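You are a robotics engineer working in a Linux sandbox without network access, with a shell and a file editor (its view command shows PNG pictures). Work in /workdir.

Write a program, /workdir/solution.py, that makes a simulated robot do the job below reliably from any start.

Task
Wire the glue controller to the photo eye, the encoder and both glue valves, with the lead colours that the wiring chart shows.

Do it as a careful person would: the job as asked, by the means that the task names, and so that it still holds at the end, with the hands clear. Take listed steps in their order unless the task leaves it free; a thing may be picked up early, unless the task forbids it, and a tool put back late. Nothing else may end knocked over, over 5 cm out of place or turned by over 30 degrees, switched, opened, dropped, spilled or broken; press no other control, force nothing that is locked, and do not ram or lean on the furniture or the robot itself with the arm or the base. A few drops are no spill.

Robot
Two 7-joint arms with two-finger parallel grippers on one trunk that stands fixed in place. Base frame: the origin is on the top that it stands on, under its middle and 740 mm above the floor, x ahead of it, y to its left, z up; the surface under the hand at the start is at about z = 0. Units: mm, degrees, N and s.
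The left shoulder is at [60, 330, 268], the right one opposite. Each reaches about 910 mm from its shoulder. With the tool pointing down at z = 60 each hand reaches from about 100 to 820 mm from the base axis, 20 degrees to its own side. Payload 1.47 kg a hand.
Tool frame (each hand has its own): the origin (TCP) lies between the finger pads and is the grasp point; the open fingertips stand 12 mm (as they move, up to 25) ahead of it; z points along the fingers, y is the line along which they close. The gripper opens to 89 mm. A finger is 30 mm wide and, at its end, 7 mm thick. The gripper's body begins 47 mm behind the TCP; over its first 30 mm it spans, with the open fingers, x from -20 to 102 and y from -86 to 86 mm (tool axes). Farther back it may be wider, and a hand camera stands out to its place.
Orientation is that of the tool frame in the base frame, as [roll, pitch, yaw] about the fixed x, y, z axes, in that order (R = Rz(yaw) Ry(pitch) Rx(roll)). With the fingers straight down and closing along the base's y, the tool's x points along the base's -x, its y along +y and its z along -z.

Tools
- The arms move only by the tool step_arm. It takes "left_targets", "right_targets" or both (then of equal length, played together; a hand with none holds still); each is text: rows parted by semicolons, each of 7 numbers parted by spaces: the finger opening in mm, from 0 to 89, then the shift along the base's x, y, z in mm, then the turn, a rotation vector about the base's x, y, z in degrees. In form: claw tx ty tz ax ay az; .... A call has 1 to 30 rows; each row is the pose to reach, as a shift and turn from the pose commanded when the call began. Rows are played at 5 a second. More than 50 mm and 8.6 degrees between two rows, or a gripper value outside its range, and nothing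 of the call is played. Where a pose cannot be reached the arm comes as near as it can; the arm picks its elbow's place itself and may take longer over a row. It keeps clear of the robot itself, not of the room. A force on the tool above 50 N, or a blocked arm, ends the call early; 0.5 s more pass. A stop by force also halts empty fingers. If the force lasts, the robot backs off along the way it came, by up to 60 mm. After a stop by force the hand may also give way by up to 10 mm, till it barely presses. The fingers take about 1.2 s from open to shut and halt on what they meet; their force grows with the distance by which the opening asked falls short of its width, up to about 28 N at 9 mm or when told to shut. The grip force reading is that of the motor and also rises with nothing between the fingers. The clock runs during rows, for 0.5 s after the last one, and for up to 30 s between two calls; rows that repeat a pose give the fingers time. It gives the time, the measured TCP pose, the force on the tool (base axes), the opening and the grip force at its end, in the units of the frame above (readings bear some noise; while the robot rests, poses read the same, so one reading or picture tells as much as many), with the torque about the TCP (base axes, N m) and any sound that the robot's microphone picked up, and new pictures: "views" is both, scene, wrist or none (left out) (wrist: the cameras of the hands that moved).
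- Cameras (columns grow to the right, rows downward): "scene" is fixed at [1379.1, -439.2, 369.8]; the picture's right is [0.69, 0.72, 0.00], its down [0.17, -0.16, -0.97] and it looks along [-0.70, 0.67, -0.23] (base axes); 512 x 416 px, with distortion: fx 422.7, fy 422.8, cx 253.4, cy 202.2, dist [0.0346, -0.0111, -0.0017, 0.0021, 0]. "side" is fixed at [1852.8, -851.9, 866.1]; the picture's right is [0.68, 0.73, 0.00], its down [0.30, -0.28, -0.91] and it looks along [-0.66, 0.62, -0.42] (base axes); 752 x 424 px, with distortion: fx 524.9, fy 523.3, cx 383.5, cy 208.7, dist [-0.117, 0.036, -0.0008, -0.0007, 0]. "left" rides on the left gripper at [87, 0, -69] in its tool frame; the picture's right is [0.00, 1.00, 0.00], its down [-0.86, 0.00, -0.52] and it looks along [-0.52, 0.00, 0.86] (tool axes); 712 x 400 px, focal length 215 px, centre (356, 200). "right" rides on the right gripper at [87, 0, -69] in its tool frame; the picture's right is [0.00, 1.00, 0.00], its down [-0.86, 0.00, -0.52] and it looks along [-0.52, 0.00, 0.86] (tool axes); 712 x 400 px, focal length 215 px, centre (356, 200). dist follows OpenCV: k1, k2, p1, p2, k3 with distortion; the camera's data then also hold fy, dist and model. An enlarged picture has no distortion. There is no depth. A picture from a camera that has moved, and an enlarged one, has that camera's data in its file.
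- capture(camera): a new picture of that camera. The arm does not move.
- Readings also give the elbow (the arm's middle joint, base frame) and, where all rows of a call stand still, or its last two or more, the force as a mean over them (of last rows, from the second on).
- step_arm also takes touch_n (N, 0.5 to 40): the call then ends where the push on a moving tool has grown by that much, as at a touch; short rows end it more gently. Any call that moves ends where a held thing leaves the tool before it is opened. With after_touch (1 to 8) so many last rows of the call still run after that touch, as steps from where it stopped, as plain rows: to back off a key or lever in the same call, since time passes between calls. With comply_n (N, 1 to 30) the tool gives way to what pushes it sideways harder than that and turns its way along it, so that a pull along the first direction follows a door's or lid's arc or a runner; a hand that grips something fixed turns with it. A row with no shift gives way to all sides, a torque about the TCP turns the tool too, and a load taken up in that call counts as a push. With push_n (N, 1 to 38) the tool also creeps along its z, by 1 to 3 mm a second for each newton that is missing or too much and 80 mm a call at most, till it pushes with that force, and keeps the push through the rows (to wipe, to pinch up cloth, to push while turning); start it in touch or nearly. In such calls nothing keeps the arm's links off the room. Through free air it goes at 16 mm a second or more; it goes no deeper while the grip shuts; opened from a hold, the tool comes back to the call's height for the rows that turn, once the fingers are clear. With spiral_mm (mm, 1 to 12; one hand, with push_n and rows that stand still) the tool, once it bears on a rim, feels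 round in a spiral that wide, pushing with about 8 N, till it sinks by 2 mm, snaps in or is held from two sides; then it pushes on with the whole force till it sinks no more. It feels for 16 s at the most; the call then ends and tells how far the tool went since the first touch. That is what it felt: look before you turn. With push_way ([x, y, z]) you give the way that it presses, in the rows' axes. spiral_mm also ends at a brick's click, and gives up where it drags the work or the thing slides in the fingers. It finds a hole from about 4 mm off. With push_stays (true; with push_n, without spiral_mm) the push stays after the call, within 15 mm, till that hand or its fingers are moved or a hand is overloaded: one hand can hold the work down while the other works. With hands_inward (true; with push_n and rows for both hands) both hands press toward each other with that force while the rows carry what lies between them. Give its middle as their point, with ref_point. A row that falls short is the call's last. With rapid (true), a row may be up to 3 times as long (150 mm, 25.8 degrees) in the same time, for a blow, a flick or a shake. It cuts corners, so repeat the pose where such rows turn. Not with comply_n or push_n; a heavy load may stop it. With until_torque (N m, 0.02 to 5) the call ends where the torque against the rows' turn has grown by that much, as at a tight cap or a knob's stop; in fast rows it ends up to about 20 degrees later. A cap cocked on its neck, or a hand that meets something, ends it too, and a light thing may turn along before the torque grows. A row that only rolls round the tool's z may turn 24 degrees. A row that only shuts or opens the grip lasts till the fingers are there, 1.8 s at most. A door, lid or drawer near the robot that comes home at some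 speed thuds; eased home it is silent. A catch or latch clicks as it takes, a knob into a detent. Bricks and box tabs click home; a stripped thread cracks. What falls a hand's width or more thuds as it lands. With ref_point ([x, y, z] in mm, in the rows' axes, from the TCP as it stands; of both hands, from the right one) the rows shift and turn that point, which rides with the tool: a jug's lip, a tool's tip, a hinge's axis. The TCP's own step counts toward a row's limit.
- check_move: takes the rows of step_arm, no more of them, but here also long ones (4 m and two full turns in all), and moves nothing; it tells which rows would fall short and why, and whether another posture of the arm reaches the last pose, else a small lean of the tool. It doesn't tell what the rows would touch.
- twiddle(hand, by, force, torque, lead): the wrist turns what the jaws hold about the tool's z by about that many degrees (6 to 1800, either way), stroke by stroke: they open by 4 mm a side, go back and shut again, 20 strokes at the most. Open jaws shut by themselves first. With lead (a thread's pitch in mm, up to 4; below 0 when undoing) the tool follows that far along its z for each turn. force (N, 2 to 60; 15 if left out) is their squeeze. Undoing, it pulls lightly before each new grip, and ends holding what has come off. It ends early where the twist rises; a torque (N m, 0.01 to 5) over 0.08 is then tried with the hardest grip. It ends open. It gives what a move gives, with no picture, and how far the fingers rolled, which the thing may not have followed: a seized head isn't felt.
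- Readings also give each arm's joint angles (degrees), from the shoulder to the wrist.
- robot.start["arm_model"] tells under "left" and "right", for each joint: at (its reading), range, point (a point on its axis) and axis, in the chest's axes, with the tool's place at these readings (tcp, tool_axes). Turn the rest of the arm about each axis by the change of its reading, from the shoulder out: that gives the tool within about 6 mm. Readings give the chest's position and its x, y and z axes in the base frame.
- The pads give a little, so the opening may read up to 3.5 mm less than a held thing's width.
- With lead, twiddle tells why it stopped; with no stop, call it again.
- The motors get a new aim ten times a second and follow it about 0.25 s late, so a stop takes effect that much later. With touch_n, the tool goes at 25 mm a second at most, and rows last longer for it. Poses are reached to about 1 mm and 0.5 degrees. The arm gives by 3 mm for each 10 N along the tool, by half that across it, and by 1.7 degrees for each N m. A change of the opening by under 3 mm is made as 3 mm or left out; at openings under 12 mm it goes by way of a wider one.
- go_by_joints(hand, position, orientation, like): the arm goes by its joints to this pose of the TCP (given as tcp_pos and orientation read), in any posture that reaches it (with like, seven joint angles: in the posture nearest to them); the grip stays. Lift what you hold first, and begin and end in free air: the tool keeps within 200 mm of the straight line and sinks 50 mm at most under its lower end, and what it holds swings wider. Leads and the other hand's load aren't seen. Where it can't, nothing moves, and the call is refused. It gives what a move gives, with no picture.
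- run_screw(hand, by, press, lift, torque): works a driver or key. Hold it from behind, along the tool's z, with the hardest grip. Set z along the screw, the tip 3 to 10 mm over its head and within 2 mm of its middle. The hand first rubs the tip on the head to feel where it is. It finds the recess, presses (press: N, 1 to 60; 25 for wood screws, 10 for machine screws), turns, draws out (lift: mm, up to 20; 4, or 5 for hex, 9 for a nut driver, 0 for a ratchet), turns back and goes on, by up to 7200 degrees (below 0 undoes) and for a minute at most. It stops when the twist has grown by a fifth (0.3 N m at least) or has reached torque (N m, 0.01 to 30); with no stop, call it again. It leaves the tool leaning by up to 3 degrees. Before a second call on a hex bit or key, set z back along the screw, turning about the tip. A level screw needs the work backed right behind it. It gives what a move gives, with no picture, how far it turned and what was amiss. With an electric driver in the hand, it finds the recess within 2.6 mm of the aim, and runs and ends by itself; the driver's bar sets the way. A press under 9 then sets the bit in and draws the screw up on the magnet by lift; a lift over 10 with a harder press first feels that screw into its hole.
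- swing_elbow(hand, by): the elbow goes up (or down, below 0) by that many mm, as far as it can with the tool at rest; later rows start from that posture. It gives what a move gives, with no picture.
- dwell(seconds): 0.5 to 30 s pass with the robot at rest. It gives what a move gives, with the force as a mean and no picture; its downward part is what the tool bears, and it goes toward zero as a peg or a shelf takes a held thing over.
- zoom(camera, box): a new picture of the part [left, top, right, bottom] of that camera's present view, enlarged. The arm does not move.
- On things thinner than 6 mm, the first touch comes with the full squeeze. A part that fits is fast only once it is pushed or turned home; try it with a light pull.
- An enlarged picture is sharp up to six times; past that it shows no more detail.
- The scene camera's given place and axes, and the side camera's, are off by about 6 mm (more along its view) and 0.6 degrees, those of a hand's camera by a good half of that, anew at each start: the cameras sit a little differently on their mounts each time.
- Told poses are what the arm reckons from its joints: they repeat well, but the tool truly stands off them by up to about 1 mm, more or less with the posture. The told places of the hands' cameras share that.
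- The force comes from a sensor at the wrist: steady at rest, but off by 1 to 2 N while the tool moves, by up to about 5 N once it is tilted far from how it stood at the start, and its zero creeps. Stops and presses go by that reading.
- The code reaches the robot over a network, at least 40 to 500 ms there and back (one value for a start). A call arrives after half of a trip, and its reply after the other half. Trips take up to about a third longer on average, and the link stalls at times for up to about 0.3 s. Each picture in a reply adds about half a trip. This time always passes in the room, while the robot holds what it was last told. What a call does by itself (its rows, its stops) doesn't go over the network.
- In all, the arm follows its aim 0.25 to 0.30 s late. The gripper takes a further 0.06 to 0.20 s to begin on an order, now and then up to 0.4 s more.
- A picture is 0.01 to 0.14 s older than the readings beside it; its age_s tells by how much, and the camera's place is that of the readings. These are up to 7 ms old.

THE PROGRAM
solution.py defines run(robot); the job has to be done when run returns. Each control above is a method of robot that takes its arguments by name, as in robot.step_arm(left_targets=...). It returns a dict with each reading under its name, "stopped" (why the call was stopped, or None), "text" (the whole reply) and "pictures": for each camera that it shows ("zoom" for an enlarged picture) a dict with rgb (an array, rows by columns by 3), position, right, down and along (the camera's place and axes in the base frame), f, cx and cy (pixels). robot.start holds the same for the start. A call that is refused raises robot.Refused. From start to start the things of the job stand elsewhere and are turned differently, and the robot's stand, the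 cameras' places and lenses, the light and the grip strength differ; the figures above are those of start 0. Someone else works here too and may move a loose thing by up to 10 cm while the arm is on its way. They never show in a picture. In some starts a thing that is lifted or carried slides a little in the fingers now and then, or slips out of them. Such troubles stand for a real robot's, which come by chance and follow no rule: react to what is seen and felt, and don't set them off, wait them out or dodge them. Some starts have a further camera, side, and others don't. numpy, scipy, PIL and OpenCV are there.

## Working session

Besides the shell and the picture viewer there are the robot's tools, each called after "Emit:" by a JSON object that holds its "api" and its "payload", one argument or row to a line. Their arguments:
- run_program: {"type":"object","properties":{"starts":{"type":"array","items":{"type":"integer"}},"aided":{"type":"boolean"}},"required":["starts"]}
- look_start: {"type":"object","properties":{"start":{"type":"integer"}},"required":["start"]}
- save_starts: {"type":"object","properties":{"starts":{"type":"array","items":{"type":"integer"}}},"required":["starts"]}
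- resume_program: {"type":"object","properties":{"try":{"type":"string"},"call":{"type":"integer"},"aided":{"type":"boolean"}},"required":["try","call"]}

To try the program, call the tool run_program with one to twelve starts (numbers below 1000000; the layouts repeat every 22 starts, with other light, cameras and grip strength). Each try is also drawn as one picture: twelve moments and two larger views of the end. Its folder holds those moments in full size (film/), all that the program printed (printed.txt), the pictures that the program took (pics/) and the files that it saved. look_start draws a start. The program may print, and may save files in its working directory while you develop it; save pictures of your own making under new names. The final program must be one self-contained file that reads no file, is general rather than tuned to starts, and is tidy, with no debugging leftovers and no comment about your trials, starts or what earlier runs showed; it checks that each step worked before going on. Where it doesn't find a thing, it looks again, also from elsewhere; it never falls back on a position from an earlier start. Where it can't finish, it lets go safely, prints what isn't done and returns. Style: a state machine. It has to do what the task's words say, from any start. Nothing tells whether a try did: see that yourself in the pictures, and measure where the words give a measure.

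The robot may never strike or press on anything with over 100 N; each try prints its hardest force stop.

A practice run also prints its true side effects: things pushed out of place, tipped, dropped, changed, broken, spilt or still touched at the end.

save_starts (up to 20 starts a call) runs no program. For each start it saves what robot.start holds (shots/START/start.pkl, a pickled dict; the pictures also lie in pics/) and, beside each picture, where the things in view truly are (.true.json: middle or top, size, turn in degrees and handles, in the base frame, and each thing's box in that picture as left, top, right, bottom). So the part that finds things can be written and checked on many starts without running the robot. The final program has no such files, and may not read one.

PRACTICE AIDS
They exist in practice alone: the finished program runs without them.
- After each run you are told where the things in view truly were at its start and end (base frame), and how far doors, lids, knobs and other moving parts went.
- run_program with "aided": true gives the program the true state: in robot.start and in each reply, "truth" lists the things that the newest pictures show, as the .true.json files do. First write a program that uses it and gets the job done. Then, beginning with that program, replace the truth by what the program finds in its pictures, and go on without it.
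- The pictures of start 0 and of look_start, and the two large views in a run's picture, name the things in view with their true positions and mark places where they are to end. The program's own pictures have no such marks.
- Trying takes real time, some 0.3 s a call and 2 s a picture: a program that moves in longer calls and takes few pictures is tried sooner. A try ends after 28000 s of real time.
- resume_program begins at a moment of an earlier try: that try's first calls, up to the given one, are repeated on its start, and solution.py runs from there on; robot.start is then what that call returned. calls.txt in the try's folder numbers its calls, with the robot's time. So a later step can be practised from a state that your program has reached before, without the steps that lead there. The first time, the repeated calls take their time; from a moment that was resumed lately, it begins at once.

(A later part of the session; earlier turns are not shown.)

Emit:
{"api": "run_program", "payload": {
  "starts": [0,3,12,4],
  "aided": true
}}

```text
start 0: the program crashed; ended at 448 s after 263 calls; force stops 0; side effects: none; picture: runs/014_start0/film.png
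truly, at the start (base frame, mm): yellow lead middle [675.0, -183.0, 3.0]; yellow plug middle [637.0, 0.0, 7.0], turned -145.0 degrees; yellow plug middle [694.0, 3.0, 7.0], turned 1.0 degrees; green lead middle [677.0, 362.0, 3.0]; green plug middle [672.0, 175.0, 7.0], turned -36.0 degrees; green plug middle [728.0, 182.0, 7.0], turned -168.0 degrees; red lead middle [777.0, 458.0, 3.0]; red plug middle [750.0, 273.0, 7.0], turned -177.0 degrees; red plug middle [806.0, 274.0, 7.0], turned -175.0 degrees; blue lead middle [802.0, -94.0, 3.0]; blue plug middle [757.0, 86.0, 7.0], turned 3.0 degrees; blue plug middle [813.0, 92.0, 7.0], turned -47.0 degrees; wiring chart middle [322.0, 21.0, 133.0], turned 101.0 degrees
truly, at the end (base frame, mm): yellow lead middle [645.0, -93.0, 17.0]; yellow plug middle [569.0, 123.0, 45.0], turned 86.0 degrees; yellow plug middle [569.0, -195.0, 45.0], turned 87.0 degrees; green lead middle [700.0, 360.0, 9.0]; green plug middle [569.0, 231.0, 45.0], turned 93.0 degrees; green plug middle [610.0, 477.0, 7.0], turned 26.0 degrees; red lead middle [812.0, 147.0, -57.0]; red plug middle [569.0, 69.0, 45.0], turned 92.0 degrees; red plug middle [886.0, 165.0, -329.0], turned 106.0 degrees; blue lead middle [638.0, -12.0, 15.0]; blue plug middle [582.0, 177.0, 45.0], turned 87.0 degrees; blue plug middle [569.0, -65.0, 45.0], turned 87.0 degrees; wiring chart middle [322.0, 21.0, 133.0], turned 101.0 degrees
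pick: the plug is no longer where it was
pick: the plug is no longer where it was
pick: the plug is no longer where it was
pick: the plug is no longer where it was
pick: the plug is no longer where it was
pick: the plug is no longer where it was
pick: the plug is no longer where it was
pick: the plug is no longer where it was
pick: the plug is no longer where it was
Traceback (most recent call last):
  File "solution.py", line 1140, in run
    _run(_Spy(robot))
    ~~~~^^^^^^^^^^^^^
  File "solution.py", line 1108, in run
    Job(robot).run()
    ~~~~~~~~~~~~~~^^
  File "solution.py", line 762, in run
    state = state()
  File "solution.py", line 906, in plan
    ways = [self.options(plug, min(self.views[:2], key=lambda v: np.linalg.norm(v.eye - plug.at)), sockets)
                               ~~~^^^^^^^^^^^^^^^^^^^^^^^^^^^^^^^^^^^^^^^^^^^^^^^^^^^^^^^^^^^^^^^
ValueError: min() iterable argument is empty

start 3: the program ran to its end; ended at 537 s after 437 calls; force stops 0; side effects: none; picture: runs/014_start3/film.png
truly, at the start (base frame, mm): yellow lead middle [753.0, 1.0, 4.0]; yellow plug middle [636.0, 143.0, 7.0], turned -151.0 degrees; yellow plug middle [682.0, 175.0, 7.0], turned 29.0 degrees; green lead middle [597.0, 467.0, 43.0]; green plug middle [604.0, 305.0, 7.0], turned 11.0 degrees; green plug middle [659.0, 320.0, 7.0], turned -165.0 degrees; red lead middle [688.0, 564.0, 3.0]; red plug middle [755.0, 391.0, 7.0], turned -148.0 degrees; red plug middle [803.0, 418.0, 7.0], turned -145.0 degrees; blue lead middle [775.0, 23.0, 4.0]; blue plug middle [789.0, 203.0, 7.0], turned -6.0 degrees; blue plug middle [843.0, 202.0, 7.0], turned -18.0 degrees; wiring chart middle [312.0, -5.0, 133.0], turned 91.0 degrees
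truly, at the end (base frame, mm): yellow lead middle [732.0, 16.0, 17.0]; yellow plug middle [569.0, -145.0, 45.0], turned 88.0 degrees; yellow plug middle [569.0, 173.0, 45.0], turned -59.0 degrees; green lead middle [733.0, 416.0, 18.0]; green plug middle [569.0, 545.0, 45.0], turned -90.0 degrees; green plug middle [569.0, 281.0, 45.0], turned -90.0 degrees; red lead middle [818.0, 109.0, -71.0]; red plug middle [570.0, 119.0, 45.0], turned 94.0 degrees; red plug middle [881.0, 111.0, -346.0], turned 104.0 degrees; blue lead middle [714.0, 93.0, 17.0]; blue plug middle [569.0, 227.0, 45.0], turned 89.0 degrees; blue plug middle [569.0, -15.0, 45.0], turned 89.0 degrees
check: there is no clear way
check: there is no clear way
check: there is no clear way
check: there is no clear way
check: there is no clear way
check: there is no clear way
check: there is no clear way
check: there is no clear way
check: there is no clear way
Not done: GLUE 1 to VALVE A

start 12: the program ran to its end; ended at 29 s after 21 calls; force stops 0; side effects: none; picture: runs/014_start12/film.png
truly, at the start (base frame, mm): yellow lead middle [721.0, -109.0, 3.0]; yellow plug middle [674.0, 63.0, 7.0], turned 6.0 degrees; yellow plug middle [716.0, 77.0, 7.0], turned -10.0 degrees; green lead middle [613.0, 481.0, 4.0]; green plug middle [604.0, 293.0, 7.0], turned 13.0 degrees; green plug middle [657.0, 312.0, 7.0], turned -158.0 degrees; red lead middle [701.0, 497.0, 3.0]; red plug middle [741.0, 315.0, 7.0], turned -156.0 degrees; red plug middle [793.0, 335.0, 7.0], turned -154.0 degrees; blue lead middle [774.0, -133.0, 3.0]; blue plug middle [772.0, 53.0, 7.0], turned 174.0 degrees; blue plug middle [830.0, 45.0, 7.0], turned -14.0 degrees; wiring chart middle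 [297.0, 81.0, 133.0], turned 93.0 degrees
truly, at the end (base frame, mm): yellow lead middle [721.0, -109.0, 3.0]; yellow plug middle [674.0, 63.0, 7.0], turned 6.0 degrees; yellow plug middle [716.0, 77.0, 7.0], turned -10.0 degrees; green lead middle [613.0, 481.0, 4.0]; green plug middle [604.0, 293.0, 7.0], turned 13.0 degrees; green plug middle [657.0, 312.0, 7.0], turned -158.0 degrees; red lead middle [701.0, 497.0, 3.0]; red plug middle [741.0, 315.0, 7.0], turned -156.0 degrees; red plug middle [793.0, 335.0, 7.0], turned -154.0 degrees; blue lead middle [774.0, -133.0, 3.0]; blue plug middle [772.0, 53.0, 7.0], turned 174.0 degrees; blue plug middle [830.0, 45.0, 7.0], turned -14.0 degrees
find_sockets: a pose is out of reach
Not done: GLUE 1 to VALVE A, TRIGGER to PHOTO EYE, GLUE 2 to VALVE B, SPEED to ENCODER

start 4: the program ran to its end; ended at 40 s after 24 calls; force stops 0; side effects: none; picture: runs/014_start4/film.png
truly, at the start (base frame, mm): yellow lead middle [633.0, -45.0, 3.0]; yellow plug middle [638.0, 145.0, 7.0], turned -157.0 degrees; yellow plug middle [687.0, 116.0, 7.0], turned -32.0 degrees; green lead middle [649.0, 472.0, 3.0]; green plug middle [639.0, 292.0, 7.0], turned -175.0 degrees; green plug middle [698.0, 286.0, 7.0], turned -169.0 degrees; red lead middle [712.0, 502.0, 3.0]; red plug middle [768.0, 330.0, 7.0], turned -164.0 degrees; red plug middle [822.0, 347.0, 7.0], turned -149.0 degrees; blue lead middle [794.0, -110.0, 3.0]; blue plug middle [791.0, 76.0, 7.0], turned -10.0 degrees; blue plug middle [847.0, 68.0, 7.0], turned -60.0 degrees; wiring chart middle [295.0, 126.0, 76.0], turned 89.0 degrees
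truly, at the end (base frame, mm): yellow lead middle [633.0, -45.0, 3.0]; yellow plug middle [638.0, 145.0, 7.0], turned -157.0 degrees; yellow plug middle [687.0, 116.0, 7.0], turned -32.0 degrees; green lead middle [649.0, 472.0, 3.0]; green plug middle [639.0, 292.0, 7.0], turned -175.0 degrees; green plug middle [698.0, 286.0, 7.0], turned -169.0 degrees; red lead middle [712.0, 502.0, 3.0]; red plug middle [768.0, 330.0, 7.0], turned -164.0 degrees; red plug middle [822.0, 347.0, 7.0], turned -149.0 degrees; blue lead middle [794.0, -110.0, 3.0]; blue plug middle [791.0, 76.0, 7.0], turned -10.0 degrees; blue plug middle [847.0, 68.0, 7.0], turned -60.0 degrees
find_sockets: a pose is out of reach
Not done: GLUE 1 to VALVE A, TRIGGER to PHOTO EYE, GLUE 2 to VALVE B, SPEED to ENCODER
```

```bash
cd /workdir; wc -l src/*; grep -v "PRINT chart" runs/014_start0/notes.txt | cut -c1-200 | head -90; echo; head -8 runs/014_start12/notes.txt | cut -c1-200; head -8 runs/014_start4/notes.txt | cut -c1-200
```

```text
  104 src/a_head.py
  250 src/b_see.py
  240 src/c_plan.py
  130 src/d_move.py
  384 src/e_job.py
   37 src/z_dev.py
 1145 total
[6] mount left [-2.4 -1.5  0. ] 0.3
[8] mount right [ 0.3  0.9 -1.8] 0.3
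[11] chart [270.  14. 265.] 100.0
[14] {'GLUE 1': [566.7, 67.7], 'TRIGGER': [566.7, 121.4], 'GLUE 2': [567.6, 177.8], 'SPEED': [567.8, 231.6], 'VALVE A': [568.0, 364.2], 'PHOTO EYE': [566.6, -192.6], 'VALVE B': [566.6, -64.7], 'ENCODE
[17] bench (array([ 200., -440.]), array([876., 740.]))
[19] pick left yellow [638.  -11.9   7. ] 93 TRIGGER True (4, 0, False, 14.0) 0.4
[24]   closed False 0.3 [-0.2 -0.2  0.2] [0.2 0.2 0.8] 14.0 [-0.1 -0.6  0.6 -0.1  0.2 -0.1]
[25]   ends [ 5.6 21.6]
[28]   stand-off [-11.6  20.8] [4.8 1.1 0. ] 0.8
[30]   felt False 20.9 [0.7 1.4 0.2]
[31]   push 26 False 6.7 [19.7  0.1 -1.1] [-1.3  1.   1.5  0.8  3.7 -0.5]
[32]   push 34 True -6.4 [30.4  0.  -2.4] [-2.2  1.1  1.2  0.7  6.1 -1. ]
[37]   done TRIGGER 56.6
[44] pick right yellow [704.2  14.3   7. ] 135 PHOTO EYE True (4, -8, False, 14.0) 1.2
[49]   closed False 0.4 [ 0.3 -0.3  1.4] [0.4 0.  0. ] 14.0 [-0.2  0.3 -0.1 -0.1  0.1 -0.3]
[50]   ends [-11.6  21.4]
[53]   stand-off [-11.2  22.2] [ 3.1 -2.   0. ] 0.81
[55]   stand-off [-10.8  22.4] [-0.1 -0.3  0. ] 0.9
[57]   felt False 21.2 [ 0.5 -0.7 -0.4]
[58]   push 26 False 8.1 [17.6 -0.8  0.6] [-1.5 -0.5  1.2 -0.3  4.   0.1]
[59]   push 34 True -4.4 [29.9  0.2 -1.3] [-2.4 -0.5  1.2 -0.1  6.4  0.2]
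[64]   done PHOTO EYE 96.4
[69] pick left green [670.6 186.9   7. ] -82 SPEED True (4, 0, False, 14.0) 0.4
[74]   closed False 1.6 [-0.2 -0.3 -0.4] [ 0.6 -0.9  1.6] 14.0 [ 0.8 -1.   1.4  0.   0.3  0. ]
[75]   ends [ 4.6 18. ]
[78]   stand-off [-15.2  17. ] [ 3.8 -0.6  0. ] 0.89
[80]   felt False 21.1 [ 0.   0.5 -0.6]
[81]   push 26 False -1.4 [8.8 0.7 4.1] [-0.7  0.1  0.9  0.2  1.9 -0.3]
[82]   push 34 True -9.5 [27.1  0.3  1.7] [-2.6  0.5  2.   0.3  6.8 -1. ]
[87]   done SPEED 132.8
[92] pick left green [726.1 193.2   7. ] -83 ENCODER True (4, 0, False, 14.0) 0.4
[97]   closed False 0.7 [-0.2 -0.4  0. ] [-0.2 -0.4 -0.1] 14.0 [ 0.8 -0.9  0.9  0.1 -0.   0.1]
[98]   ends [ 4.4 18. ]
[101]   stand-off [-12.8  23.2] [4.1 2.9 0. ] 0.72
[103]   stand-off [-13.  23.] [0.4 0.1 0. ] 0.78
[105]   felt False 24.7 [ 5.6  0.  -1.4]
[106]   push 26 False 24.8 [25.4  0.9  0.1] [-1.9 -1.7  7.2 -0.8  5.2  0.5]
[107]   push 34 False 21.1 [30.1 -0.4  2.6] [-2.6 -1.7 11.3 -0.8  7.1  0.5]
[112]   done ENCODER 170.8
[117] pick left red [749.5 285.6   7. ] -88 GLUE 1 True (4, 0, False, 14.0) 0.4
[122]   closed False 1.0 [ 0.  -0.4  0.1] [-0.1 -0.3  0. ] 14.0 [ 0.6  0.3  1.1 -0.1 -0.2 -0.1]
[123]   ends [ 6. 21.]
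[126]   stand-off [-12.2  20.4] [4.3 1.5 0. ] 0.84
[128]   felt False 21.3 [ 0.2 -0.4  0. ]
[129]   push 26 True -2.5 [18.7 -1.5 -3. ] [-0.9  0.2  1.1  0.6  2.5 -0.1]
[134]   done GLUE 1 205.7
[142] PRINT pick: the plug is no longer where it was
[150] PRINT pick: the plug is no longer where it was
[161] PRINT pick: the plug is no longer where it was
[166] PRINT pick: the plug is no longer where it was
[174] PRINT pick: the plug is no longer where it was
[179] PRINT pick: the plug is no longer where it was
[187] PRINT pick: the plug is no longer where it was
[192] PRINT pick: the plug is no longer where it was
[200] PRINT pick: the plug is no longer where it was
[205] pick left blue [756.1  75.1   7. ] 95 GLUE 2 True (4, -12, False, 14.0) 1.6
[210]   closed False 1.7 [-0.2  0.   0.2] [-0.4  0.   0.3] 13.5 [ 0.2 -0.4  1.  -0.3  0.  -0.2]
[211]   ends [-11.6  20.2]
[214]   stand-off [-12.2  20. ] [ 3.8 -0.8  0. ] 0.88
[216]   felt False 21.3 [ 0.1 -1.1 -0.2]
[217]   push 26 False -9.5 [15.2 -1.8 -3. ] [-1.  -0.2  7.1  0.   2.6 -0.4]
[218]   push 34 False -9.7 [33.1 -0.8 -1.8] [-2.8  0.2  8.2  0.6  6.8 -0.8]
[223]   done GLUE 2 386.5
[229] pick left blue [816.   85.4   7. ] 108 VALVE B False (-17, -12, False, 14.0) 5.8
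[234]   closed False 0.3 [ 0.  -0.2 -0.3] [ 0.  -0.2 -0.2] 14.0 [-0.   0.2 -0.6  0.   0.1  0. ]
[240]   laid [705. -18. 107. -91.   6. -17.]
[245] pick right blue [721.5 -38.9   7. ] 101 VALVE B True (7, 0, False, 14.0) 0.5
[250]   closed False 1.1 [ 0.2  0.5 -0.3] [ 0.3  0.5 -0.3] 13.5 [ 0.6  1.  -0.   0.   0.  -0.1]
[251]   ends [ 4.6 20.6]
[254]   stand-off [-12.4  21.4] [ 2.9 -0.1  0. ] 0.87
[256]   felt False 21.6 [ 1.  -2.1 -0.9]
[257]   push 26 False 7.5 [18.4 -0.3  0.6] [-1.1 -1.1  1.4 -0.7  3.   0.7]
[258]   push 34 True -5.0 [30.1  1.1 -2.1] [-2.1 -1.4  1.4 -0.9  5.7  1.1]
[263]   done VALVE B 447.8
[263] Traceback (most recent call last):
  File "solution.py", line 1140, in run
    _run(_Spy(robot))
    ~~~~^^^^^^^^^^^^^
  File "solution.py", line 1108, in run
    Job(robot).run()
    ~~~~~~~~~~~~~~^^
  File "solution.py", line 762, in run
    state = state()
  File "solution.py", line 906, in plan
    ways = [self.options(plug, min(self.views[:2], key=lambda v: np.linalg.norm(v.eye - plug.at)), sockets)
                               ~~~^^^^^^^^^^^^^^^^^^^^^^^^^^^^^^^^^^^^^^^^^^^^^^^^^^^^^^^^^^^^^^^
ValueError: min() iterable argument is empty

[263] real 1148

[6] mount left [ 4.1 -0.4  8.5] 0.3
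[8] mount right [-1.1 -3.6  5.2] 0.3
[11] chart [244.  74. 265.] 93.0
[11] PRINT chart: GLUE 1 - red - VALVE A
[11] PRINT chart: TRIGGER - yellow - PHOTO EYE
[11] PRINT chart: GLUE 2 - blue - VALVE B
[11] PRINT chart: SPEED - green - ENCODER
[20] PRINT find_sockets: a pose is out of reach
[6] mount left [-0.7  1.5  5. ] 0.28
[8] mount right [-1.6  2.5 11. ] 0.3
[14] chart [178. 130.  19.] 90.0
[14] PRINT chart: GLUE 1 - red - VALVE A
[14] PRINT chart: TRIGGER - yellow - PHOTO EYE
[14] PRINT chart: GLUE 2 - blue - VALVE B
[14] PRINT chart: SPEED - green - ENCODER
[23] PRINT find_sockets: a pose is out of reach
```

View /workdir/runs/014_start0/film.png

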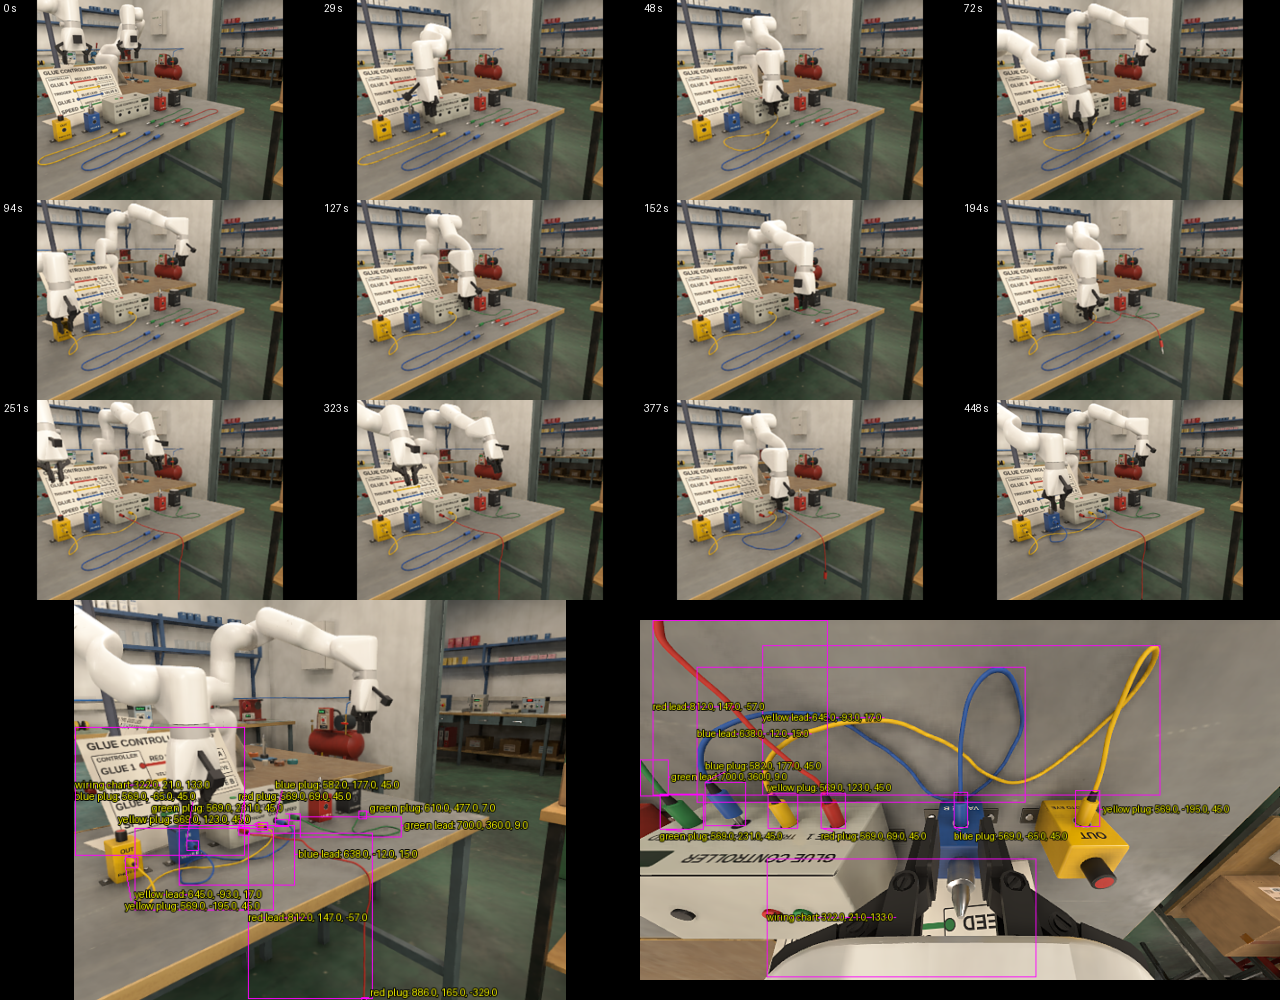

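```bash
cd /workdir; ls; wc -l src/*; cat dev/build.sh; cat src/a_head.py
```

```text
dev
pics
runs
shots
solution.py
src
start0
view
  104 src/a_head.py
  250 src/b_see.py
  240 src/c_plan.py
  130 src/d_move.py
  384 src/e_job.py
   37 src/z_dev.py
 1145 total
#!/bin/sh
cd /workdir
cat src/a_head.py src/b_see.py src/c_plan.py src/d_move.py src/e_job.py > dev/sol.py
cat dev/sol.py src/z_dev.py > solution.py
echo "def note(*a): print(*a)" >> dev/sol.py
python3 -c "import sys; sys.path.insert(0,'dev'); import sol"
"""Wire a glue controller to its photo eye, encoder and two glue valves.

The robot reads the lead colours off the wiring chart, finds the sockets and
the leads with its hand cameras, and pushes the eight plugs home one by one.
A plug that cannot be gripped well enough for that is first moved to a better
place.  Units: mm, degrees, N; base frame unless said otherwise.
"""
from collections import Counter, namedtuple
from itertools import product

import cv2
import numpy as np
from scipy.ndimage import distance_transform_edt, map_coordinates, maximum_filter
from scipy.spatial.transform import Rotation

HANDS = ('left', 'right')
UP = np.array([0.0, 0.0, 1.0])

# The chart's rows from the top, which is also the order of the controller's sockets.
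ROWS = (('GLUE 1', 'VALVE A'), ('TRIGGER', 'PHOTO EYE'), ('GLUE 2', 'VALVE B'), ('SPEED', 'ENCODER'))
WORK_ORDER = ('PHOTO EYE', 'ENCODER', 'VALVE A', 'VALVE B')
HOUSINGS = {'red': 'VALVE A', 'yellow': 'PHOTO EYE', 'blue': 'VALVE B', 'black': 'ENCODER'}
# Each colour's hue, the half width of its range, and its strength against the grey of the bench.
HUES = {'red': (2, 19, 0.87), 'yellow': (46, 19, 1.27), 'green': (135, 35, 0.48), 'blue': (221, 30, 0.8)}

SOCKET_Z = 45.0          # height of the sockets; they all face along +x
SOCKET_PITCH = 54.0
BARREL_R, BARREL_HALF = 7.0, 14.0   # a plug is placed by its barrel's middle and its pin's heading
PIN_R, PIN_LENGTH = 3.2, 30.0
BOOT_END = 24.0
CORD_LENGTH = 600.0
FINGER_TIP, FINGER_HALF, FINGER_THICK = 25.0, 15.5, 7.0

Plug = namedtuple('Plug', 'colour at heading score')
Chart = namedtuple('Chart', 'top across downward colours')


# ---------------------------------------------------------------- geometry

def unit(v):
    return v / np.linalg.norm(v, axis=-1, keepdims=True)


def level(heading):
    """Level unit vectors with these headings."""
    a = np.radians(heading)
    return np.stack([np.cos(a), np.sin(a), np.zeros_like(a)], -1)


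def bearing(v):
    return np.degrees(np.arctan2(v[..., 1], v[..., 0]))


def wrap(angle):
    return (angle + 180) % 360 - 180


def lattice(*axes):
    """All combinations of the values on the axes, one to a row."""
    return np.stack(np.meshgrid(*axes, indexing='ij'), -1).reshape(-1, len(axes)).astype(float)


def span(half, step):
    return np.arange(-half, half + step / 2, step)


def climb(score, start, stages):
    """Maximise score(candidates) on ever finer lattices; a stage lists (half width, step) by parameter."""
    best = np.asarray(start, float)
    for stage in stages:
        tries = best + lattice(*(span(*axis) for axis in stage))
        scores = score(tries)
        best = tries[scores.argmax()]
    return best, float(scores.max())


def tool_axes(poses):
    """Axes of poses (x, y, z, heading of the tool's x, lean of the fingers toward +x and toward +y)."""
    poses = np.atleast_2d(poses)
    x = level(poses[:, 3])
    upright = np.stack([x, np.cross(-UP, x), np.broadcast_to(-UP, x.shape)], -1)
    lean = np.column_stack([poses[:, 5], -poses[:, 4], np.zeros(len(poses))])
    return Rotation.from_rotvec(lean, degrees=True).as_matrix() @ upright


def as_poses(points, axes):
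    """The inverse of tool_axes."""
    z = axes[:, :, 2]
    lean = unit(z[:, :2] + 1e-12) * np.degrees(np.arccos(np.clip(-z[:, 2:], -1, 1)))
    back = Rotation.from_rotvec(np.column_stack([-lean[:, 1], lean[:, 0], np.zeros(len(z))]), degrees=True)
    return np.column_stack([points, bearing(back.apply(axes[:, :, 0])), lean])


def moved(pose, shift):
    out = np.array(pose, float)
    out[..., :3] += shift
    return out


def backed(poses, distance):
    """The poses drawn back along the fingers."""
    return moved(poses, -distance * tool_axes(poses)[:, :, 2].reshape(np.shape(poses)[:-1] + (3,)))
```

```bash
cd /workdir; cat src/b_see.py
```

```text
# ---------------------------------------------------------------- seeing

class View:
    """A hand camera's picture, scaled so that the grey bench reads 1 in every channel."""

    def __init__(self, picture, mount_error, bench_colour):
        self.axes = np.array([picture[k] for k in ('right', 'down', 'along')], float)
        self.eye = np.array(picture['position'], float) + mount_error @ self.axes
        self.f, self.centre = picture['f'], np.array([picture['cx'], picture['cy']]) - 0.5
        self.rgb = (picture['rgb'] / bench_colour).astype(np.float32)
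        self.grey = self.rgb.mean(2)
        hue, saturation, self.value = cv2.split(cv2.cvtColor(cv2.GaussianBlur(self.rgb, (0, 0), 0.7),
                                                             cv2.COLOR_RGB2HSV))
        self.chroma = saturation * self.value
        self.tint = {name: np.clip(2 * self.chroma / strength - 0.5, 0, 1) * np.clip(saturation / 0.1 - 2, 0, 1)
                     * np.clip((half - abs(wrap(hue - middle))) / 6 + 0.5, 0, 1)
                     for name, (middle, half, strength) in HUES.items()}

    def pixels(self, points):
        seen = (points - self.eye) @ self.axes.T
        return self.centre + self.f * seen[..., :2] / np.maximum(seen[..., 2:], 1e-3)

    def read(self, image, points, outside=0.0):
        """The image's values where these points appear."""
        uv = self.pixels(points)
        return map_coordinates(image, [uv[..., 1], uv[..., 0]], order=1, cval=outside)

    def shows(self, points):
        uv = self.pixels(points)
        return ((uv >= 0) & (uv <= np.array(self.grey.shape[::-1]) - 1)).all(-1)


def bench_colour(picture):
    """The colour of the bench in a picture that mostly shows it."""
    return np.median(picture['rgb'][30:200].reshape(-1, 3), axis=0)


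def mount_error(view, tcp, axes, opening):
    """How far the camera sits off its told place (its own axes), from the fingertips' outline, and the contrast."""
    outer = opening / 2 + FINGER_THICK
    end = [(outer - t, FINGER_TIP, 0, 1) for t in np.linspace(0.6, 4.4, 8)]
    side = [(outer, FINGER_TIP - t, 0.5, 0) for t in np.linspace(1, 8, 8)]
    y, z, out_y, out_z = np.array(end + side).T

    def outline(way):
        half = np.column_stack([np.full(len(y), FINGER_HALF), y + way * out_y, z + way * out_z])
        return tcp + np.vstack([half, half * [1, -1, 1]]) @ axes.T

    def contrast(errors):
        shift = (errors @ view.axes)[:, None]
        outside, inside = (view.read(view.value, outline(way) - shift) for way in (0.7, -0.7))
        return np.clip((outside - inside) / (outside + inside + 0.1), -0.3, 0.3).mean(1)

    return climb(contrast, np.zeros(3), [((9, 0.5), (9, 0.5), (9, 1.5)), ((0.6, 0.1), (0.6, 0.1), (2, 0.25))])


def read_chart(views):
    """Fit the chart, standing or lying on its back, to its four coloured bars and read their colours."""
    bars = lattice(89 + 44.5 * np.arange(4), span(72, 24))
    blanks = lattice(89 + 44.5 * np.arange(4) + 15, span(45, 45))

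    def frame(places, height, slope):
        front = level(places[:, 2])
        downward = front * np.cos(np.radians(slope)) + UP * np.sin(np.radians(slope))
        return np.column_stack([places[:, :2], np.full(len(places), height)]), np.cross(UP, front), downward

    def spots(places, lie, marks):
        top, across, downward = (v[:, None] for v in frame(places, *lie))
        return top + marks[:, :1] * downward + marks[:, 1:] * across

    def fit(lie, blur, start, stages):
        paper = [np.clip(v.rgb.min(2) - 0.7, 0, 0.4) / 0.4 for v in views]
        ink = [sum(v.tint.values()) * (cv2.blur(p, (31, 31)) > 0.4) for v, p in zip(views, paper)]
        ink = [cv2.GaussianBlur(cv2.dilate(i, np.ones((blur, blur))), (0, 0), 1.5) for i in ink]

        def score(places):
            on, off = spots(places, lie, bars), spots(places, lie, blanks)
            return sum(v.read(i, on).mean(1) + 0.3 * v.read(p, off).mean(1)
                       for v, i, p in zip(views, ink, paper)) / len(views)
        return climb(score, start, stages)

    fits = []
    for lie in ((265, -60), (19, 38)):   # height of the title edge, slope of the page
        place, _ = fit(lie, 9, (250, 50, 0), [((130, 6), (240, 20), (30, 4))])
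        place, score = fit(lie, 1, place, [((12, 2), (24, 4), (6, 1))])
        fits.append((score, lie, place))
    _, lie, place = max(fits, key=lambda f: f[0])
    on = spots(place[None], lie, bars)[0]
    shares = np.array([np.max([v.read(cv2.dilate(v.tint[name], np.ones((5, 5))), on).reshape(4, -1).mean(1)
                               for v in views], axis=0) for name in HUES])
    colours = [list(HUES)[i] for i in shares.argmax(0)]
    if shares.max(0).min() < 0.4 or len(set(colours)) < 4:
        return None
    return Chart(*(v[0] for v in frame(place[None], *lie)), colours)


def socket_match(view, places):
    """How well a socket's rings match the picture at these (x, y) places, from -1 to 1."""
    radius, angle = lattice(np.arange(1.2, 9, 0.93), np.arange(0, 360, 24)).T
    disc = radius[:, None] * np.roll(level(angle + 40 * radius), 1, axis=1)
    rings = np.interp(radius, [0, 2.4, 3.6, 5, 7, 8.6], [0, 0, 0.7, 0.1, 0.1, 1])
    rings = unit(rings - rings.mean())
    centres = np.column_stack([places, np.full(len(places), SOCKET_Z)])
    seen = np.sqrt(view.read(view.value, centres[:, None] + disc))
    seen -= seen.mean(1, keepdims=True)
    return seen @ rings / np.sqrt((seen ** 2).sum(1) + 0.15)


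def find_socket(view, near, reach):
    """The socket within reach of a place, and its match."""
    place, match = climb(lambda p: socket_match(view, p), near[:2], [((reach, 0.7),) * 2, ((0.8, 0.2),) * 2])
    return np.append(place, SOCKET_Z), match


def find_sockets(view):
    """All sockets in the picture, as (match, colour of the housing, place)."""
    xs, ys = np.arange(480, 660, 1.0), view.eye[1] + np.arange(-330, 330, 1.0)
    places = lattice(xs, ys, [SOCKET_Z])
    dark = view.read(cv2.blur(view.value, (5, 5)), places, outside=9) < 0.8
    match = np.zeros(len(places))
    match[dark] = np.concatenate([socket_match(view, part[:, :2]) for part in np.array_split(places[dark], 20)])
    match = match.reshape(len(xs), len(ys))
    found = []
    for i, j in np.argwhere((match == maximum_filter(match, 25)) & (match > 0.58)):
        place, score = find_socket(view, (xs[i], ys[j]), 1.4)
        around = place + lattice([0], [-16, -13, 13, 16], span(8, 2))
        shares = {name: view.read(view.tint[name], around).mean() for name in HUES}
        housing = max(shares, key=shares.get)
        if shares[housing] < 0.5:
            housing = 'black' if np.median(view.read(view.value, around)) < 0.55 else 'grey'
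        found.append((score, housing, place))
    return found


def name_sockets(found):
    """Name the sockets: four in a row on the grey controller, and one on each device in line with them."""
    found = sorted(found, key=lambda f: -f[0])

    def best(housing, x, y=None, slack=4):
        return next((f for f in found if f[1] == housing and abs(f[2][0] - x) < slack
                     and (y is None or abs(f[2][1] - y) < 5)), None)

    rows = [[best('grey', at[0], at[1] + k * SOCKET_PITCH) for k in range(4)] for _, housing, at in found
            if housing == 'grey']
    rows = [row for row in rows if all(row)]
    if not rows:
        return {}
    row = max(rows, key=lambda r: sum(f[0] for f in r))
    named = {names[0]: f[2] for names, f in zip(ROWS, row)}
    for housing, name in HOUSINGS.items():
        device = best(housing, row[0][2][0], slack=12)
        if device:
            named[name] = device[2]
    return named


def fit_plug(view, colour, near):
    """Fit a lying plug to the picture: coloured barrel, black boot and cord behind, bright pin ahead."""
    tint = view.tint[colour]
    plain = np.clip(2 - view.chroma / 0.2, 0, 1)
    dark = np.clip((0.75 - view.value) / 0.3, 0, 1) * plain
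    metal = np.clip(abs(view.grey - cv2.blur(view.grey, (31, 31))) / 0.3, 0, 1) * plain
    cord = np.clip(2 * cv2.dilate(tint, np.ones((3, 3))), 0, 1)
    slant = (np.append(near, BARREL_R) - view.eye) / (view.eye[2] - BARREL_R)
    parts = ((tint, lattice(span(12, 4), [-5.5, -2, 2, 5.5]), 1.0),
             (tint, lattice(span(12, 6), [-9, 9]), -0.6),
             (tint, lattice([-18, 18], [-5.5, 5.5]), -0.3),
             (dark, lattice([-21, -18.5], [-1.5, 1.5]), 0.35),
             (cord, lattice([-29, -33, -37], [-1, 1]), 0.3),
             (metal, lattice(np.arange(22, 43, 4), [-2, 0, 2]), 0.3))

    def score(tries):
        ahead = level(tries[:, 2])
        aside = np.cross(UP, ahead)
        aside *= np.hypot(1, aside @ slant)[:, None]
        at = np.column_stack([tries[:, :2], np.full(len(tries), BARREL_R)])[:, None]
        return sum(weight * view.read(image, at + marks[:, :1] * ahead[:, None] + marks[:, 1:] * aside[:, None]).mean(1)
                   for image, marks, weight in parts)

    (x, y, heading), match = climb(score, (*near, 0), [((9, 1.5), (9, 1.5), (180, 8)), ((2, 0.5), (2, 0.5), (8, 1))])
    at, ahead = np.array([x, y, BARREL_R]), level(heading)
    marks = lattice(span(20, 0.5), [-6, -5, 5, 6])
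    weight = view.read(tint, at + marks[:, :1] * ahead + marks[:, 1:] * np.cross(UP, ahead))
    at += ahead * (weight @ marks[:, 0]) / (weight.sum() + 1)
    return Plug(colour, at, wrap(heading), match)


def find_plugs(view, colour, low, high):
    """The plugs of one colour that lie on the bench between two corners, best match first."""
    xs, ys = np.arange(low[0], high[0], 1.5), np.arange(low[1], high[1], 1.5)
    tint = view.read(view.tint[colour], lattice(xs, ys, [BARREL_R])).reshape(len(xs), len(ys))
    thick, wide = cv2.GaussianBlur(tint, (0, 0), 3), cv2.blur(tint, (31, 31))
    peaks = np.argwhere((thick == maximum_filter(thick, 17)) & (thick > 0.5) & (wide < 0.45))
    plugs = [fit_plug(view, colour, (xs[i], ys[j])) for i, j in peaks[:12]]
    return distinct([plug for plug in plugs if plug.score > 0.9])


def distinct(plugs):
    kept = []
    for plug in sorted(plugs, key=lambda p: -p.score):
        if all(np.linalg.norm(plug.at - other.at) > 13 for other in kept):
            kept.append(plug)
    return kept


def barrel_ends(view, colour, at, ahead):
    """Where the barrel of a plug in the fingers seems to end, behind and ahead of its expected middle."""
    along = span(32, 0.2)
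    line = at + along[:, None, None] * ahead + span(1.5, 0.75)[:, None] * np.cross(UP, ahead)
    total = np.concatenate([[0], np.cumsum(view.read(view.tint[colour], line).mean(1) - 0.5)])
    front = int(np.argmax(total - np.minimum.accumulate(total)))
    rear = int(np.argmin(total[:front + 1]))
    return along[0] + 0.2 * np.array([rear, front])


def standing_out(view, colour, socket):
    """How far the plug in a socket stands out from its seat, judged by the barrel's rear end; None with no plug."""
    ahead = np.array([-1.0, 0, 0])
    aside = unit(np.cross(ahead, socket - view.eye))
    dark = np.clip((0.75 - view.value) / 0.3, 0, 1) * np.clip(2 - view.chroma / 0.2, 0, 1)
    parts = ((view.tint[colour], lattice([-12, -9, -6], [-5.5, 5.5]), 1.0),
             (view.tint[colour], lattice([-6, -3], [-1.5, 1.5]), 1.0),
             (dark, lattice([-22, -19, -16], [-1.5, 1.5]), 1.0))

    def score(tries):
        at = (seat_of(socket) - tries * ahead)[:, None]
        return sum(weight * view.read(image, at + marks[:, :1] * ahead + marks[:, 1:] * aside).mean(1)
                   for image, marks, weight in parts)

    (out,), match = climb(score, [12], [((18, 0.5),)])
    return out if match > 2.2 else None


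def seat_of(socket):
    """Where the barrel's middle is once the plug is home."""
    return socket + [BARREL_HALF - 1.5, 0, 0]


def bench_extent(views):
    """The corners of the bench top in front of the devices, from where its plain grey ends."""
    xs, ys = np.arange(600, 1100, 4.0), np.arange(-700, 1000, 4.0)
    places = lattice(xs, ys, [0])
    plain = np.max([v.read(((v.chroma < 0.12) & (abs(v.grey - 1) < 0.35)).astype(np.float32), places)
                    for v in views], axis=0).reshape(len(xs), len(ys))
    plain = cv2.morphologyEx((plain > 0.5).astype(np.uint8), cv2.MORPH_OPEN, np.ones((7, 7)))
    rows, columns = plain.sum(1), plain.sum(0)
    xs, ys = xs[rows > 0.3 * rows.max()], ys[columns > 0.3 * columns.max()]
    return np.array([200, ys[0]]), np.array([xs[-1], ys[-1]])
```

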